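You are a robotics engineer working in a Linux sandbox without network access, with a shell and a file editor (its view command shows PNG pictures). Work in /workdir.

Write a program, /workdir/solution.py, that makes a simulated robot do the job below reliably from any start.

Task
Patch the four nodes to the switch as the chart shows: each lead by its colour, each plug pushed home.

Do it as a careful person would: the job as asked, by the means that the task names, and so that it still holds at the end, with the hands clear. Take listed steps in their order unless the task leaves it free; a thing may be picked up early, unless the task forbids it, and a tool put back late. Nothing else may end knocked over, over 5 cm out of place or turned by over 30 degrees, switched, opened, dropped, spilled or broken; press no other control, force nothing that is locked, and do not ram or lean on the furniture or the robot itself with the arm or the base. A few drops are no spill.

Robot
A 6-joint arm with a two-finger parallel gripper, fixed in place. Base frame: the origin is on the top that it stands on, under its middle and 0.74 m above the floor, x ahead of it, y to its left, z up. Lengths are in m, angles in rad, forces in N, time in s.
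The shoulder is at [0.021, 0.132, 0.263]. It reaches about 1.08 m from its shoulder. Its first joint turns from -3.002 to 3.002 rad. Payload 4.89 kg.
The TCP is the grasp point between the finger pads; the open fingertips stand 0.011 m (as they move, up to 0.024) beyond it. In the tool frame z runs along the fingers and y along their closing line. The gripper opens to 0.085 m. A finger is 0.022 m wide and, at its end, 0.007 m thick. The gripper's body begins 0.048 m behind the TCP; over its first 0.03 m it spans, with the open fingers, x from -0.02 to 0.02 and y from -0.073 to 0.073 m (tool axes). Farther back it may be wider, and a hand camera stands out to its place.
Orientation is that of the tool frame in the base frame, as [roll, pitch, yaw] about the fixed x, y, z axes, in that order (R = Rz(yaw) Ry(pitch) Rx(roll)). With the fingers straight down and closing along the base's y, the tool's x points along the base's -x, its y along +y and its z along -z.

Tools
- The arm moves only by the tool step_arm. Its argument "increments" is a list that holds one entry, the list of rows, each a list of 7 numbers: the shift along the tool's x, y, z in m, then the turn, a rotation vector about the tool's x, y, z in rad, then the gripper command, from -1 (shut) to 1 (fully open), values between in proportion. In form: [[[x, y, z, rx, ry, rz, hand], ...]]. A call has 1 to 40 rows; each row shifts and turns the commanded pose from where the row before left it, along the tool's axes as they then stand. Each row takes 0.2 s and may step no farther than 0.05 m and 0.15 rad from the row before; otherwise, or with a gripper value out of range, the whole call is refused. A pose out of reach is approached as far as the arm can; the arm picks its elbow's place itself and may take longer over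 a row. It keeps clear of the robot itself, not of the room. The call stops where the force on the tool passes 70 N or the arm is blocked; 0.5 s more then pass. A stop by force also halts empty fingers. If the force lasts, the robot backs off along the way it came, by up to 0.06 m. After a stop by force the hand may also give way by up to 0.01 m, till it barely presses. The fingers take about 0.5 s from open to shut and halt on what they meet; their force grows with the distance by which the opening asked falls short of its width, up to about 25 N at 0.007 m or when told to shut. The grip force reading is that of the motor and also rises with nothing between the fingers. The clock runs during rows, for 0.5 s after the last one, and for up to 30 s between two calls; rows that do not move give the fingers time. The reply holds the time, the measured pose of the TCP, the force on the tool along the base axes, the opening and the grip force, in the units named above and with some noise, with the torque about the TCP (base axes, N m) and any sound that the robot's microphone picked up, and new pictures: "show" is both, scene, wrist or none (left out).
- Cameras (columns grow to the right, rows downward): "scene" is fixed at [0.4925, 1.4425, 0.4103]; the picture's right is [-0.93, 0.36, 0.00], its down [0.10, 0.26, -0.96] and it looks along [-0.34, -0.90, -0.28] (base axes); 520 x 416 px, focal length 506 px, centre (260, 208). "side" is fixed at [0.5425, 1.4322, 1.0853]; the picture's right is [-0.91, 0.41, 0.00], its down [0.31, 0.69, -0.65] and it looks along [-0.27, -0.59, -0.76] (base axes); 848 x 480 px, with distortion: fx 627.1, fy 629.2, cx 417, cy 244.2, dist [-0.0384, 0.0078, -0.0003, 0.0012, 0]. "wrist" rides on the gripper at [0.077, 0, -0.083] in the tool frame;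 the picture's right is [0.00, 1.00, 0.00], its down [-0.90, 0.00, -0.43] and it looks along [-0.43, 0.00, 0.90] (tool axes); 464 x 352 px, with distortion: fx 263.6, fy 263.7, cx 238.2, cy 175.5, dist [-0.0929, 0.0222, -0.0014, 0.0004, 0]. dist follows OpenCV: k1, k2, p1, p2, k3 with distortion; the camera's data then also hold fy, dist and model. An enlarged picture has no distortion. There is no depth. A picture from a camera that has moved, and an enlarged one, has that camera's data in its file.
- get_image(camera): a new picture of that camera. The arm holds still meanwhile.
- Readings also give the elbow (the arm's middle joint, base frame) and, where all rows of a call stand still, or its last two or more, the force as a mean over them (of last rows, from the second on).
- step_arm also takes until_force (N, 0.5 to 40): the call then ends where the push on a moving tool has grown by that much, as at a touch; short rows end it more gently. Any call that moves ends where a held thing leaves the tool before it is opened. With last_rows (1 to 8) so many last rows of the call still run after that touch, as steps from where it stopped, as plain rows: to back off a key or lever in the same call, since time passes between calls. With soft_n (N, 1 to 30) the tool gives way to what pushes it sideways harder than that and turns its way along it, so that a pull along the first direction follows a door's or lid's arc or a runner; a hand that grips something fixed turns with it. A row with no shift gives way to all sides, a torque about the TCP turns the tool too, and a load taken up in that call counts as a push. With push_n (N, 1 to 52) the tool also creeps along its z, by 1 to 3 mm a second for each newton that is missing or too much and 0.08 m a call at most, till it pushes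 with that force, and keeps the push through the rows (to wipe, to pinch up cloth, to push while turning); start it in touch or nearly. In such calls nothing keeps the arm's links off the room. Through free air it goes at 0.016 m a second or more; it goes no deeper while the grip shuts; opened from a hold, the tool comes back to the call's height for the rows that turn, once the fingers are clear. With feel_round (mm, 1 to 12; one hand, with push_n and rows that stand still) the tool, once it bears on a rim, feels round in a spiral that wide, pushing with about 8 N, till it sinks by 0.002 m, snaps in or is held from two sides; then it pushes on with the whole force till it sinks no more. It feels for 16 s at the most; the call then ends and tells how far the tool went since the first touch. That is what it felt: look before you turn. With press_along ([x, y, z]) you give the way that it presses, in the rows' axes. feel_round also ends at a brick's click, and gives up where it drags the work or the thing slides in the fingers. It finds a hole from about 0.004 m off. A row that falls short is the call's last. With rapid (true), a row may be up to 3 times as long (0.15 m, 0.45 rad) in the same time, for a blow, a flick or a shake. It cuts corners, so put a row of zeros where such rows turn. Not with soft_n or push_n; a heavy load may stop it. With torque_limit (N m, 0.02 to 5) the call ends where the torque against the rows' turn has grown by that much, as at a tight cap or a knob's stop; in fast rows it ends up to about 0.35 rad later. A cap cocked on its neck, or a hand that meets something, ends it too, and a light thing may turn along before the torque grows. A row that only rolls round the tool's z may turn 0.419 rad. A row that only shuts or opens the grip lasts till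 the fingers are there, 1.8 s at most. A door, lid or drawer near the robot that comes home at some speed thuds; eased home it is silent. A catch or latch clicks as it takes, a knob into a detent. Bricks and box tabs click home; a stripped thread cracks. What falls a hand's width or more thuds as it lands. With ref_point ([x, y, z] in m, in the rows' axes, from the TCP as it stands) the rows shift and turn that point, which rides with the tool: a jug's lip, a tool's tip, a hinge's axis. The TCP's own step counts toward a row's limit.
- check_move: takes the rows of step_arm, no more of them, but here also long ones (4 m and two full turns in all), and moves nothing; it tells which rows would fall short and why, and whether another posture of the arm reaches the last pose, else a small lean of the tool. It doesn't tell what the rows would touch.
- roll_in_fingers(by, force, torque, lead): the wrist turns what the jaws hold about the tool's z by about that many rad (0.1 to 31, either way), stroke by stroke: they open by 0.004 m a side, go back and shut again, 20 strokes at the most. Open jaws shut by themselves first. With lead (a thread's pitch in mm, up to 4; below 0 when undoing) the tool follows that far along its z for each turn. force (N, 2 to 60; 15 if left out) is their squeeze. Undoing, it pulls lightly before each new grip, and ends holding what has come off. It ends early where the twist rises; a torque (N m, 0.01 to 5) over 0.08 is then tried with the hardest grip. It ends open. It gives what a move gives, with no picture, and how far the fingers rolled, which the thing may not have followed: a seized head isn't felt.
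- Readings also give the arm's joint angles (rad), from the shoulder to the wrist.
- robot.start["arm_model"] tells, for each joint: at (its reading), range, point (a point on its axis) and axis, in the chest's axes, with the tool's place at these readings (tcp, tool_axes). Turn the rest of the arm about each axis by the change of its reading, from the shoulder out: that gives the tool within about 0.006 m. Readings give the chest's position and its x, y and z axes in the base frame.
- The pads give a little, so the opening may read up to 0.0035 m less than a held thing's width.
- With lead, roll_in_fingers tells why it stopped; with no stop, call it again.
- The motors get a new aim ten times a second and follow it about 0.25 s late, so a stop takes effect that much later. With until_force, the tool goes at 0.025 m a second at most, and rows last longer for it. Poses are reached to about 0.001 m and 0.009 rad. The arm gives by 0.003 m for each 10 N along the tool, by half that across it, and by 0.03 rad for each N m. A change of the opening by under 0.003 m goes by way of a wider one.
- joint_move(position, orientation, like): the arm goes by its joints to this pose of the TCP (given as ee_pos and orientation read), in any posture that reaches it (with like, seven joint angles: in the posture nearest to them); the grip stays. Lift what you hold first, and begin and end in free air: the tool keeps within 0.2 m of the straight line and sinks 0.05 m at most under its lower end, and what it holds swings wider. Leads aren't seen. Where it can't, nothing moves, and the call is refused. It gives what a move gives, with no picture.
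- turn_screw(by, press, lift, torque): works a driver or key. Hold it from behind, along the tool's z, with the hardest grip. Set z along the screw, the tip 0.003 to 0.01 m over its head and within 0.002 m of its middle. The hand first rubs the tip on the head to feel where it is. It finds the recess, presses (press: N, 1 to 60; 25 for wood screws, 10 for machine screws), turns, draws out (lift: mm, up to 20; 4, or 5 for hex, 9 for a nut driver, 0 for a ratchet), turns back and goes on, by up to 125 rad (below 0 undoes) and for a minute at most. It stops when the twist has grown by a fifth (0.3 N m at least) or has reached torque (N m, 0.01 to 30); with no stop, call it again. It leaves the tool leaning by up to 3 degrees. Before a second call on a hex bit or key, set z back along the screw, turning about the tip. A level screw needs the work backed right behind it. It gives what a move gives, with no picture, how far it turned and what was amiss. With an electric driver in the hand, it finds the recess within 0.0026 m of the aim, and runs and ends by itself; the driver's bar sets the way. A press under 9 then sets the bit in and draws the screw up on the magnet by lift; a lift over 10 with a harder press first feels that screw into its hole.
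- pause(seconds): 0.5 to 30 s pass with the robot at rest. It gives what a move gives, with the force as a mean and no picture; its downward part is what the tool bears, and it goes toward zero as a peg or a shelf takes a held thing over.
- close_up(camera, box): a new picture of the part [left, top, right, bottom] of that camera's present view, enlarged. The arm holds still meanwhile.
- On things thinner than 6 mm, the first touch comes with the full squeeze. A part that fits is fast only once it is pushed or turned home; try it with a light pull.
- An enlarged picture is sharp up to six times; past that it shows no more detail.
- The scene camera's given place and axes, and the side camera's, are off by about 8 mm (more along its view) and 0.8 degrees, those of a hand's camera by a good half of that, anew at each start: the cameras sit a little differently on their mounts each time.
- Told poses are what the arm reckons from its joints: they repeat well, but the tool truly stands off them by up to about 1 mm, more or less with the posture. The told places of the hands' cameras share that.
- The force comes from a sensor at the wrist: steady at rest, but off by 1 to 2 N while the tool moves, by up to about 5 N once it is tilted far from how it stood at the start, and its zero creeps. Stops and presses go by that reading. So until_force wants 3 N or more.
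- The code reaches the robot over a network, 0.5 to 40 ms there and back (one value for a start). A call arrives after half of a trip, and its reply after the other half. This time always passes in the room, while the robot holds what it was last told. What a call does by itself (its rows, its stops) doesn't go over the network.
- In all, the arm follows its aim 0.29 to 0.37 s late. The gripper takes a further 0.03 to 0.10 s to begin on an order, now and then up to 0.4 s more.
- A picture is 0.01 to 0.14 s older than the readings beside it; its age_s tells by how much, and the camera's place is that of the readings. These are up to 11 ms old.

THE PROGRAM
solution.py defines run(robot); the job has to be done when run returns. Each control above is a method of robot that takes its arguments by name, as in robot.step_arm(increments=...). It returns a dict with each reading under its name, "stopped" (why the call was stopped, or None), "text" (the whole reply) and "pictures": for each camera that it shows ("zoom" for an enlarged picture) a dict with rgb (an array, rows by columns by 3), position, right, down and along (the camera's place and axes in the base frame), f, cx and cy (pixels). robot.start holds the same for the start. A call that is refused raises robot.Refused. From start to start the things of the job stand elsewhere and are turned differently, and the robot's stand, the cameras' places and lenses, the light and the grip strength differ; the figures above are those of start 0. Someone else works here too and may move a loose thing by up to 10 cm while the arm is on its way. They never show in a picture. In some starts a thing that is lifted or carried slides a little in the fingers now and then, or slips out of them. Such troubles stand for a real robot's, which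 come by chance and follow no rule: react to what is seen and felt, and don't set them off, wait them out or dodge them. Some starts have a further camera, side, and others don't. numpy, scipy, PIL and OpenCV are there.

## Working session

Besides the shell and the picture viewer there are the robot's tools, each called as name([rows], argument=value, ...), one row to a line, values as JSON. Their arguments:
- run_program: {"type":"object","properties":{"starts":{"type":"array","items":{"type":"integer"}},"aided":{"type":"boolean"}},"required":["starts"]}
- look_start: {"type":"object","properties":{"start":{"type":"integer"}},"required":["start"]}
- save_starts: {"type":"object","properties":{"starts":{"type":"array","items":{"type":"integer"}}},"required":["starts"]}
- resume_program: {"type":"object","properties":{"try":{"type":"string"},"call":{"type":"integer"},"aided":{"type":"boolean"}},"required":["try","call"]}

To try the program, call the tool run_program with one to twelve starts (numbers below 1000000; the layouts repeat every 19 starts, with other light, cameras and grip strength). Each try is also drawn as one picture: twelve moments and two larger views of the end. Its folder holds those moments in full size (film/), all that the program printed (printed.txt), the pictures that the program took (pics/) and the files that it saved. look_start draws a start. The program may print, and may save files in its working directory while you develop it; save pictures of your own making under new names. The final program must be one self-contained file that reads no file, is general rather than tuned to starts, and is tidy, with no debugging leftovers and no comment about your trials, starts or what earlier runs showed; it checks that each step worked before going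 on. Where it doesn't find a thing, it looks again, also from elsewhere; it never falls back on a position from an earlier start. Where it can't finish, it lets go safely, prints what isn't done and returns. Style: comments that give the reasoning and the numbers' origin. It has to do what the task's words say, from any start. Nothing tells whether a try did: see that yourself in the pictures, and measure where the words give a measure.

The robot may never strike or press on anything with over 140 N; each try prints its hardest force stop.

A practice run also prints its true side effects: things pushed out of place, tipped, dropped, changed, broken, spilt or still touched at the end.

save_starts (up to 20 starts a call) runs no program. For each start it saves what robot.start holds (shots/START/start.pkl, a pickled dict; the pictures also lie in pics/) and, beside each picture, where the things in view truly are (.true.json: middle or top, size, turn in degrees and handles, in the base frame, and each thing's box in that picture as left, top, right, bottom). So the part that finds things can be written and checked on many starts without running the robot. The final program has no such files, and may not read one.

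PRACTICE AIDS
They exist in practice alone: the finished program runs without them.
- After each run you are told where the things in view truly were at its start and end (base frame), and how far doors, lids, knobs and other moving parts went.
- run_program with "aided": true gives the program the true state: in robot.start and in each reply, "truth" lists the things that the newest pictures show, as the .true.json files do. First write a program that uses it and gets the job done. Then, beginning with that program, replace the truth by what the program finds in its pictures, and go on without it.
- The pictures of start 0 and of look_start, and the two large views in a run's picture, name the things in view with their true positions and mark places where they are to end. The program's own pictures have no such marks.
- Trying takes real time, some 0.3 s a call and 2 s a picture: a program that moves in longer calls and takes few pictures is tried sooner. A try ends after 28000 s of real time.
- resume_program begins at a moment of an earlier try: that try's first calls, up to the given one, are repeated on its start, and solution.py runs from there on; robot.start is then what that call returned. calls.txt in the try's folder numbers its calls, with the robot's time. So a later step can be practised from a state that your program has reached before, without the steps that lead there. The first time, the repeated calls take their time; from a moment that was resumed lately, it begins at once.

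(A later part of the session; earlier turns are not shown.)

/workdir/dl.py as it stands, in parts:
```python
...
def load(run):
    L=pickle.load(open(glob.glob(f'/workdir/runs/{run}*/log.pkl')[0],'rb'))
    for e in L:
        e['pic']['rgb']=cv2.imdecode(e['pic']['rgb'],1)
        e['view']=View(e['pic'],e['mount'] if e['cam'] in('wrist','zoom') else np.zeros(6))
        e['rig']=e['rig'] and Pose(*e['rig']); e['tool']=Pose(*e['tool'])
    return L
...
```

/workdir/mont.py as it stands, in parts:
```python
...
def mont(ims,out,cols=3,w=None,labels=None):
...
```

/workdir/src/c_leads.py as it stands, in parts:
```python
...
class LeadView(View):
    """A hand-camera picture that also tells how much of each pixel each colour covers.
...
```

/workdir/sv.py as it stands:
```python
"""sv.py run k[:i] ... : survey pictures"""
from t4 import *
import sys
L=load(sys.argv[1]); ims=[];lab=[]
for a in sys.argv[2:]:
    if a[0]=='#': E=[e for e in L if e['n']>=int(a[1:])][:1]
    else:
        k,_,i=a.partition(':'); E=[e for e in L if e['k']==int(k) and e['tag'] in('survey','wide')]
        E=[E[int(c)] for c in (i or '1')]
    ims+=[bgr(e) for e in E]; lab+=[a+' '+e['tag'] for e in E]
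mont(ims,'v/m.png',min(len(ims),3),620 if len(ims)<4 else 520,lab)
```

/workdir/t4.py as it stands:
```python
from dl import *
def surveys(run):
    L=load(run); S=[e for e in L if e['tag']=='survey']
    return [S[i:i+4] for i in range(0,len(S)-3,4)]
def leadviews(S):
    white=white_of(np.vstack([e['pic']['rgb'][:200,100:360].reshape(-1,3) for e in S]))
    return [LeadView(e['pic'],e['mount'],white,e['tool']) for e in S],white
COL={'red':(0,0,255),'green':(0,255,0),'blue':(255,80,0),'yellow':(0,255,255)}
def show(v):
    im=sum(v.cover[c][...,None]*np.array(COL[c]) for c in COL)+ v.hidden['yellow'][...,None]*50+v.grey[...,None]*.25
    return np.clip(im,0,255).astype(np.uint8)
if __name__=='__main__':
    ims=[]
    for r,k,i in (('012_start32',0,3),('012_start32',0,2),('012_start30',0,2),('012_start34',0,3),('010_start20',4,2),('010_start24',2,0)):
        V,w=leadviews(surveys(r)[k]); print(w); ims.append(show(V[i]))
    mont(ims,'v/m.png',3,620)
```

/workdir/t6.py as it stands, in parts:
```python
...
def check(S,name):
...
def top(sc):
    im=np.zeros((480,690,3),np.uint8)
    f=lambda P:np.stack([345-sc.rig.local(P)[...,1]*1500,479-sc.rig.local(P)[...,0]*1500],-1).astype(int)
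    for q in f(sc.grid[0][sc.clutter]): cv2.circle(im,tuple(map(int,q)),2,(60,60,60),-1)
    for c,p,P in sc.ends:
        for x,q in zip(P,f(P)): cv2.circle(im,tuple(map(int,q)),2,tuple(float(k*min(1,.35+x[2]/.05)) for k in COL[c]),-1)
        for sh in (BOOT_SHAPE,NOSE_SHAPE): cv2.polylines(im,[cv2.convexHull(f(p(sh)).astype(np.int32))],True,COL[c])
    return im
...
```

run_program(starts=[21,24], aided=true)

```text
start 21: the program ran to its end; ended at 776 s after 437 calls; force stops 0; side effects: none; picture: runs/015_start21/film.png
truly, at the start (base frame, m): red patch lead middle [0.315, 0.782, 0.003]; red patch plug middle [0.224, 0.759, 0.006], turned 91.0 degrees; red patch plug middle [0.223, 0.802, 0.006], turned 91.0 degrees; green patch lead middle [0.316, 0.61, 0.003]; green patch plug middle [0.227, 0.578, 0.006], turned 97.0 degrees; green patch plug middle [0.222, 0.621, 0.006], turned 97.0 degrees; yellow patch lead middle [0.302, 0.887, 0.003]; yellow patch plug middle [0.215, 0.855, 0.006], turned 97.0 degrees; yellow patch plug middle [0.21, 0.898, 0.006], turned 97.0 degrees; blue patch lead middle [0.276, 0.708, 0.003]; blue patch plug middle [0.187, 0.678, 0.006], turned 95.0 degrees; blue patch plug middle [0.183, 0.721, 0.006], turned 95.0 degrees
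truly, at the end (base frame, m): red patch lead middle [0.204, 0.671, 0.023]; red patch plug middle [0.127, 0.589, 0.042], turned 92.0 degrees; red patch plug middle [0.124, 0.752, 0.042], turned 89.0 degrees; green patch lead middle [0.212, 0.665, 0.022]; green patch plug middle [0.125, 0.635, 0.042], turned 91.0 degrees; green patch plug middle [0.124, 0.693, 0.042], turned 92.0 degrees; yellow patch lead middle [0.211, 0.813, 0.027]; yellow patch plug middle [0.123, 0.783, 0.042], turned 91.0 degrees; yellow patch plug middle [0.122, 0.841, 0.042], turned 91.0 degrees; blue patch lead middle [0.201, 0.807, 0.021]; blue patch plug middle [0.124, 0.723, 0.042], turned 93.0 degrees; blue patch plug middle [0.121, 0.886, 0.042], turned 90.0 degrees; patch rig middle [0.062, 0.736, 0.04], turned 91.0 degrees; yellow node module middle [0.177, 0.955, 0.031], turned 90.0 degrees; green node module middle [0.082, 0.955, 0.031], turned 90.0 degrees; power module middle [0.277, 0.955, 0.026], turned 90.0 degrees
the fingers met something beside the green plug; looking again
All four leads are patched and latched.

start 24: the program ran to its end; ended at 755 s after 419 calls; force stops 0; side effects: none; picture: runs/015_start24/film.png
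truly, at the start (base frame, m): red patch lead middle [0.669, -0.243, 0.003]; red patch plug middle [0.697, -0.332, 0.006], turned -176.0 degrees; red patch plug middle [0.654, -0.335, 0.006], turned -176.0 degrees; green patch lead middle [0.867, -0.23, 0.003]; green patch plug middle [0.86, -0.324, 0.006], turned 163.0 degrees; green patch plug middle [0.819, -0.311, 0.006], turned 163.0 degrees; yellow patch lead middle [0.551, -0.239, 0.003]; yellow patch plug middle [0.603, -0.317, 0.006], turned -160.0 degrees; yellow patch plug middle [0.562, -0.332, 0.006], turned -160.0 degrees; blue patch lead middle [0.759, -0.22, 0.003]; blue patch plug middle [0.778, -0.312, 0.006], turned 178.0 degrees; blue patch plug middle [0.735, -0.311, 0.006], turned 178.0 degrees; red node module middle [0.453, -0.417, 0.031], turned -180.0 degrees; green node module middle [0.495, -0.417, 0.031], turned -180.0 degrees; carrier board leaflet middle [0.31, -0.591, 0.133], turned 180.0 degrees; orange node module middle [0.453, -0.322, 0.031], turned -180.0 degrees
truly, at the end (base frame, m): red patch lead middle [0.785, -0.305, 0.021]; red patch plug middle [0.861, -0.388, 0.042], turned 179.0 degrees; red patch plug middle [0.698, -0.379, 0.042], turned 175.0 degrees; green patch lead middle [0.79, -0.296, 0.022]; green patch plug middle [0.816, -0.385, 0.042], turned 177.0 degrees; green patch plug middle [0.757, -0.383, 0.042], turned 177.0 degrees; yellow patch lead middle [0.643, -0.29, 0.022]; yellow patch plug middle [0.668, -0.379, 0.042], turned 177.0 degrees; yellow patch plug middle [0.61, -0.376, 0.042], turned 177.0 degrees; blue patch lead middle [0.65, -0.298, 0.022]; blue patch plug middle [0.727, -0.381, 0.042], turned 179.0 degrees; blue patch plug middle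 [0.564, -0.373, 0.042], turned 176.0 degrees; patch rig middle [0.71, -0.442, 0.04], turned 177.0 degrees; yellow node module middle [0.495, -0.322, 0.031], turned -180.0 degrees; green node module middle [0.495, -0.417, 0.031], turned -180.0 degrees; power module middle [0.495, -0.222, 0.026], turned -180.0 degrees
All four leads are patched and latched.
```

```bash
cd /workdir; cut -c1-170 runs/015_start21/details.txt; echo; grep -v -e '^  push' -e '^  above' runs/015_start24/details.txt | cut -c1-170
```

```text
S0 #27  r(113,19,6,-0°) r(114,62,6,-1°) y(102,159,6,4°) y(106,116,6,5°) g(113,-163,6,7°) g(109,-120,6,7°) b(75,-62,6,4°) b(72,-19,6,5°)
  lay red [190.   72.5   6. ] 0.8 False
  above [-0.7  0.   0. ] 1 0 0.019 True  cost 0.0 grip 0.0148 [ 0.3  0.9 -0.1]
  heights [289, 239]
S1 #47  r(191,38,6,-2°) r(191,74,6,3°) y(106,115,6,5°) y(102,158,6,4°) g(113,-163,6,7°) g(109,-120,6,7°) b(75,-62,6,5°) b(72,-19,6,5°)
  lay yellow [190.  107.5   6. ] 0.8 False
  above [-0.5 -0.1  0. ] 1 0 0.015 True  cost 0.0 grip 0.0145 [-0.   1.1  0.2]
  heights [189, 139]
S2 #67  r(191,38,6,-2°) r(191,74,6,3°) y(169,150,6,3°) y(189,108,6,0°) g(113,-163,6,7°) g(109,-120,6,7°) b(75,-62,6,5°) b(72,-19,6,4°)
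  first blue D [85. 79. 70.] 2:5 2:5 2:5 2:5 2:5 D:0 D:0 D:0 D:1 D:2
  above [-0.6  0.4  0. ] 0 2 0.029 True  cost 0.0 grip 0.0148 [-0.2  1.1  0.5]
  heights [289, 289]
  hover D [-1.5 -0.8 -0.8] -4.1 0.296
  push 12/2 10/3 8/4 6/5 6/7 5/9 5/11 5/13 1/11 True [ 1.4  0.5 -0.4] pull -6.2 0.3
  rig ['', 'AB', 'AC', ''] [ 0.2 -0.   0.9 -0. ]
S3 #107 D r(191,38,6,-2°) r(191,74,6,3°) y(170,151,6,3°) y(189,108,6,0°) g(109,-120,6,7°) g(113,-163,6,7°) b(126,10,6,67°)
  above [0.2 0.2 0. ] 0 2 0.033 True  cost 0.7 grip 0.0148 [-0.2  0.9  0.2]
  rig ['ABC'] [0.2 0.5 0.8 0.5]
  hover 2 [-0.1 -0.4  0.3] -1.0 0.013
  push 13/1 10/1 7/4 6/4 5/7 5/9 4/11 3/13 0/10 True [ 0.1 -0.4 -0.4] pull -5.5 0.3
S4 #145 2D r(191,38,6,-2°) r(190,74,6,3°) y(169,151,6,3°) y(189,108,6,0°) g(113,-163,6,7°) g(108,-120,6,7°)
  lay green [ 190.  -152.5    6. ] 0.8 False
  above [-0.2  1.6  0. ] -1 0 0.019 True  cost 0.0 grip 0.0145 [ 0.6  1.4 -0.4]
  heights [289, 289]
  rig ['', 'AB', 'C', ''] [ 0.  -0.4 -0.7 -0.4]
S5 #165 2D r(191,38,6,-2°) r(190,74,6,3°) y(189,108,6,1°) y(169,151,6,3°) g(189,-122,6,7°) g(190,-155,6,-4°)
  first red A [ 85. -79.  70.] A:0 A:0 A:0 A:1 A:1 3:6 3:5 3:6 3:7 3:8
  above [-0.5  0.2  0. ] 0 0 0.02 True  cost 0.0 grip 0.0145 [0.5 1.2 0.6]
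  heights [289, 289]
  rig ['1'] [-1.   0.2 -0.6  0.2]
  hover A [-2.5 -0.7 -1.6] -2.4 0.006
  push 12/-0 10/1 7/4 7/4 5/3 3/8 2/10 1/12 -1/10 True [-1.1 -0.2 -0.7] pull -7.2 0.3
  rig ['', 'B', 'C', ''] [ 0.4 -0.8  0.5 -0.8]
S6 #204 A2D r(150,5,6,-76°) y(170,151,6,4°) y(190,108,6,1°) g(161,-130,6,7°) g(178,-161,6,-8°)
  above [-1.4 -0.4  0. ] 0 2 0.022 True  cost 0.0 grip 0.0148 [ 0.4  1.2 -0. ]
  rig ['BC'] [ 0.6 -0.2  0.8 -0.2]
  hover 3 [ 0.  -0.3  0.1] -1.1 0.011
  push 13/-0 11/2 8/4 6/4 6/5 5/6 4/9 4/10 3/13 0/10 True [ 0.1 -0.1 -0.2] pull -6.1 0.3
S7 #244 A32D y(189,109,6,1°) y(169,151,6,3°) g(177,-161,6,-8°) g(160,-129,6,7°)
  first green 1 [ 100. -115.   70.] B:46 B:35 B:35 B:13 B:6 1:30 1:22 1:1 1:2 1:3
  above [-0.7  1.4  0. ] -1 0 0.019 True   [250 stop: stopped in row 6: the force on the tool changed by as much as was aske]
the fingers met something beside the green plug; looking again
S8 #260 A32D y(169,151,6,4°) y(286,171,6,-159°) g(176,-163,6,-5°) g(160,-129,6,8°)
  first green 1 [ 100. -115.   70.] B:46 B:35 B:35 B:13 B:6 1:30 1:24 1:1 1:2 1:3
  above [-0.4  1.4  0. ] -2 0 0.021 True  cost 0.0 grip 0.0145 [-0.2  0.6  0.1]
  heights [289, 289]
  hover 1 [ 0.2 -0.4  0.4] -1.5 0.004
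  push 13/0 10/2 7/3 6/6 5/7 4/10 4/12 2/9 0/9 True [ 0.1 -0.  -0.2] pull -6.5 0.3
S9 #299 A312D y(169,152,6,3°) y(189,109,6,1°) g(149,-189,6,79°)
  lay green [ 60. -95.   6.] 0.9 False
  above [0.9 1.2 0. ] -1 5 0.061 True  cost 0.9 grip 0.0148 [ 1.   0.4 -0.1]
  heights [69, 69]
S10 #319 A312D y(169,151,6,4°) y(189,109,6,1°) g(64,-111,6,26°)
  above [-1.2  0.5  0. ] -1 7 0.128 True  cost 9.2 grip 0.0145 [-0.3  0.7  0.2]
  hover B [ 1.9 -0.   1.9] -1.5 0.016
  push 13/0 10/2 7/4 6/4 5/7 5/9 4/12 2/11 0/10 True [0.2 0.1 0.9] pull -6.5 0.3
S11 #358 A3B12D y(169,152,6,4°) y(189,109,6,1°)
  first yellow 4 [115. 115.  70.] C:47 C:37 C:37 C:10 C:9 4:31 4:24 4:2 4:1 4:1
  above [-0.7 -0.2  0. ] 1 1 0.029 True  cost 0.4 grip 0.0145 [-0.4  0.8  0.3]
  heights [189, 239]
  hover 4 [-1.1 -0.4 -0.6] -3.5 0.012
  push 12/1 10/3 7/4 6/6 5/7 5/9 4/10 4/13 0/10 True [ 0.4  0.1 -0.3] pull -5.3 0.3
S12 #397 A34B12D y(117,169,6,-68°)
  above [-1.  -0.4  0. ] 0 -1 0.031 True  cost 0.0 grip 0.0145 [ 0.2  1.3 -0.1]
  hover C [-0.3 -0.4 -0.1] -0.1 0.009
  push 14/-0 10/1 9/4 7/4 6/5 6/7 5/8 4/10 3/12 1/9 True [ 0.5 -0.1  0.5] pull -5.7 0.3
S13 #437 A34CB12D 
All four leads are patched and latched.

   [17 time: 22.9 ee_pos: [0.7106, -0.3141, 0.1928] orientation: [3.141, 1.069, 1.522] wrist_force: [-0.6, 1.5, -1.9] moment: [-0.37, -0.02, 0.12] gripper_width: 0.085 gr
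S0 #27  r(54,61,6,6°) r(59,18,6,7°) y(53,153,6,21°) y(70,113,6,21°) g(75,-146,6,-13°) g(86,-104,6,-13°) b(82,-19,6,1°) b(82,-62,6,1°)
  lay green [190.  -97.5   6. ] 1.0 False
  heights [290, 290]
S1 #47  r(54,61,6,6°) r(59,18,6,6°) y(53,153,6,21°) y(70,113,6,21°) g(190,-98,6,4°) g(190,-140,6,3°) b(82,-19,6,1°) b(82,-63,6,1°)
  lay blue [190.  -62.5   6. ] 1.1 False
  heights [290, 290]
S2 #67  r(54,61,6,6°) r(59,18,6,7°) y(53,153,6,21°) y(70,113,6,22°) g(190,-98,6,4°) g(190,-140,6,3°) b(187,-27,6,3°) b(190,-64,6,-5°)
  first red A [ 85. -79.  70.] 3:5 3:5 3:5 3:5 3:5 A:0 A:0 A:0 A:1 A:1
  heights [290, 290]
  hover A [-1.1  0.1 -0.4] -1.4 0.005
S3 #107 A r(112,-9,6,-65°) y(53,153,6,22°) y(70,113,6,22°) g(190,-98,6,4°) g(191,-140,6,3°) b(188,-27,6,3°) b(190,-64,6,-5°)
  hover 3 [0.1 0.2 0. ] -4.6 0.006
  rig ['', 'B124', '24CD', ''] [-0.7 -0.3 -0.8 -0.3]
S4 #145 A3 y(52,153,6,21°) y(69,113,6,22°) g(190,-98,6,4°) g(190,-140,6,3°) b(187,-27,6,3°) b(190,-64,6,-5°)
  lay yellow [190.  107.5   6. ] 1.2 False
  heights [290, 290]
  rig ['', 'B124', '24CD', ''] [-1.  -0.  -0.6 -0. ]
S5 #165 A3 y(189,108,6,-4°) y(189,149,6,-3°) g(190,-98,6,4°) g(190,-140,6,3°) b(187,-27,6,3°) b(190,-64,6,-5°)
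  first blue D [85. 79. 70.] D:0 D:0 D:0 D:1 D:1 2:5 2:5 2:5 2:5 2:6
  heights [290, 290]
  rig ['4'] [-0.5  0.  -0.8  0. ]
  hover D [-9.4 -0.6 -6.6] -13.9 0.148
S6 #203 A3D y(190,108,6,-4°) y(190,149,6,-3°) g(190,-98,6,4°) g(191,-140,6,3°) b(169,4,6,60°)
  hover 2 [0.5 0.5 1.3] -2.0 0.04
S7 #242 A32D y(189,149,6,-2°) y(189,108,6,-7°) g(190,-98,6,4°) g(190,-140,6,3°)
  first yellow 4 [115. 115.  70.] C:45 C:35 C:35 C:17 C:5 4:31 4:22 4:1 4:1 4:1
  heights [290, 290]
  rig ['1'] [-0.8 -0.4 -0.5 -0.4]
  hover 4 [0.3 0.4 0.4] -3.3 0.007
S8 #282 A342D y(93,181,6,-57°) g(190,-97,6,4°) g(191,-140,6,3°)
  hover C [-0.   0.   0.1] -1.4 0.005
S9 #320 A34C2D g(190,-97,6,4°) g(191,-140,6,3°)
  first green 1 [ 115. -115.   70.] 1:31 1:26 1:2 1:1 1:2 B:35 B:34 B:23 B:5 B:5
  heights [290, 290]
  hover 1 [2.5 0.2 2.5] -0.2 0.012
   [339 stop: stopped in row 2: it sank and bears again, or is held from two sides; ]
   [349 stop: stopped in row 2: it sank and bears again, or is held from two sides; ]
S10 #383 A34C12D g(127,-216,6,77°)
  hover B [-0.3  0.4  0.4] -1.5 0.013
S11 #419 A34CB12D 
All four leads are patched and latched.
```

```bash
cd /workdir && grep -A8 'hover 1' runs/015_start24/details.txt | cut -c1-220; python sv.py 015_start21 '#247' '#248' 8:1 8:2 8:3 '#307'; cat > t10.py <<'E'
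from t6 import *
L=load(sys.argv[1]); ims=[]
for k in sys.argv[2:]:
    S=[e for e in L if e['k']==int(k) and e['tag']=='survey']
    sc=check(S,k); ims.append(top(sc))
mont(ims,'v/t.png',min(3,len(ims)),620)
E
python t10.py 015_start21 7 8
```

```text
  hover 1 [2.5 0.2 2.5] -0.2 0.012
   [339 stop: stopped in row 2: it sank and bears again, or is held from two sides; ]
  push 15/5 15/9 feel 8/3 7/10 False [7.1 0.3 1.8]  hover 1 [-0.3 -0.  -0.2] -0.0 0.01
   [349 stop: stopped in row 2: it sank and bears again, or is held from two sides; ]
  push 15/4 15/10 feel 8/3 7/9 False [7.4 1.  1.1]  hover 1 [-0.2  0.3 -0.3] -0.1 0.008
  push 14/3 11/4 9/4 9/5 8/7 feel 4/9 3/10 1/11 True [1.2 0.3 1.4] pull -6.9 0.2
S10 #383 A34C12D g(127,-216,6,77°)
  above [0.5 0.1 0. ] 0 1 0.024 True  cost 0.0 grip 0.0144 [0.9 0.4 0.7]
  hover B [-0.3  0.4  0.4] -1.5 0.013
  push 13/2 10/4 10/5 8/4 7/6 7/8 6/9 5/11 3/11 2/10 True [ 2.   0.  -0.2] pull -4.2 0.2
S11 #419 A34CB12D 
All four leads are patched and latched.
7 3.6s {'A': 'r', '3': 'r', '2': 'b', 'D': 'b'} 8 y[1.7 0.3 -0.4] y-1 p0 y[2.0 0.3 -0.4] y-2 p0 g[2.4 -2.0 -1.4] y-1 p0 g[2.2 -2.3 -0.4] y2 p0
     y0.81/0.17/1.13 y0.76/0.16/1.30
8 4.9s {'A': 'r', '3': 'r', '2': 'b', 'D': 'b'} 8 y[1.9 -0.0 -0.4] y-1 p0 y[-114.9 -22.9 -0.4] y-161 p0 g[2.1 -2.4 -0.4] y2 p0
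     y0.72/0.17/1.04 y0.62/0.18/0.94 y0.55/0.20/0.85 y0.51/0.26/0.75 y0.50/0.22/0.98 y0.50/0.22/0.69 y0.49/0.24/0.37
```

View /workdir/v/m.png

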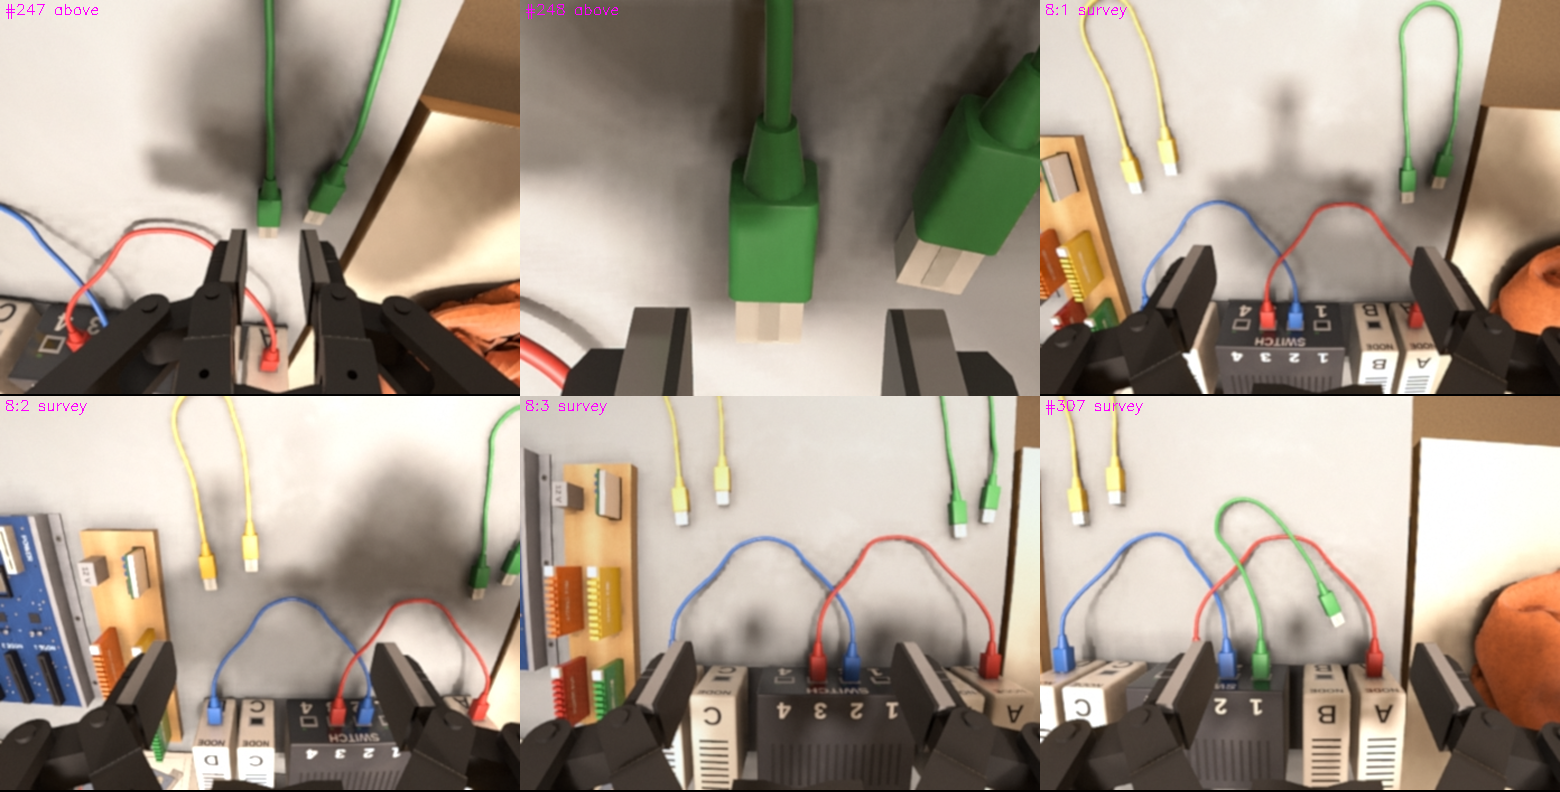

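```bash
cd /workdir && cat > t11.py <<'E'
from t6 import *
ims=[]
for run in ('013_start20','015_start21','015_start24'):
    L=load(run); V,w=leadviews([e for e in L if e['tag']=='survey'][:4])
    for e in L:
        if e['tag']=='hoverD' and e['cam']=='zoom':
            v=LeadView(e['pic'],e['mount'],w,slack=8); ims+=[bgr(e),show(v)]
mont(ims[::2]+ims[1::2],'v/m.png',3,460)
E
python t11.py
```

```text
(no output)
```

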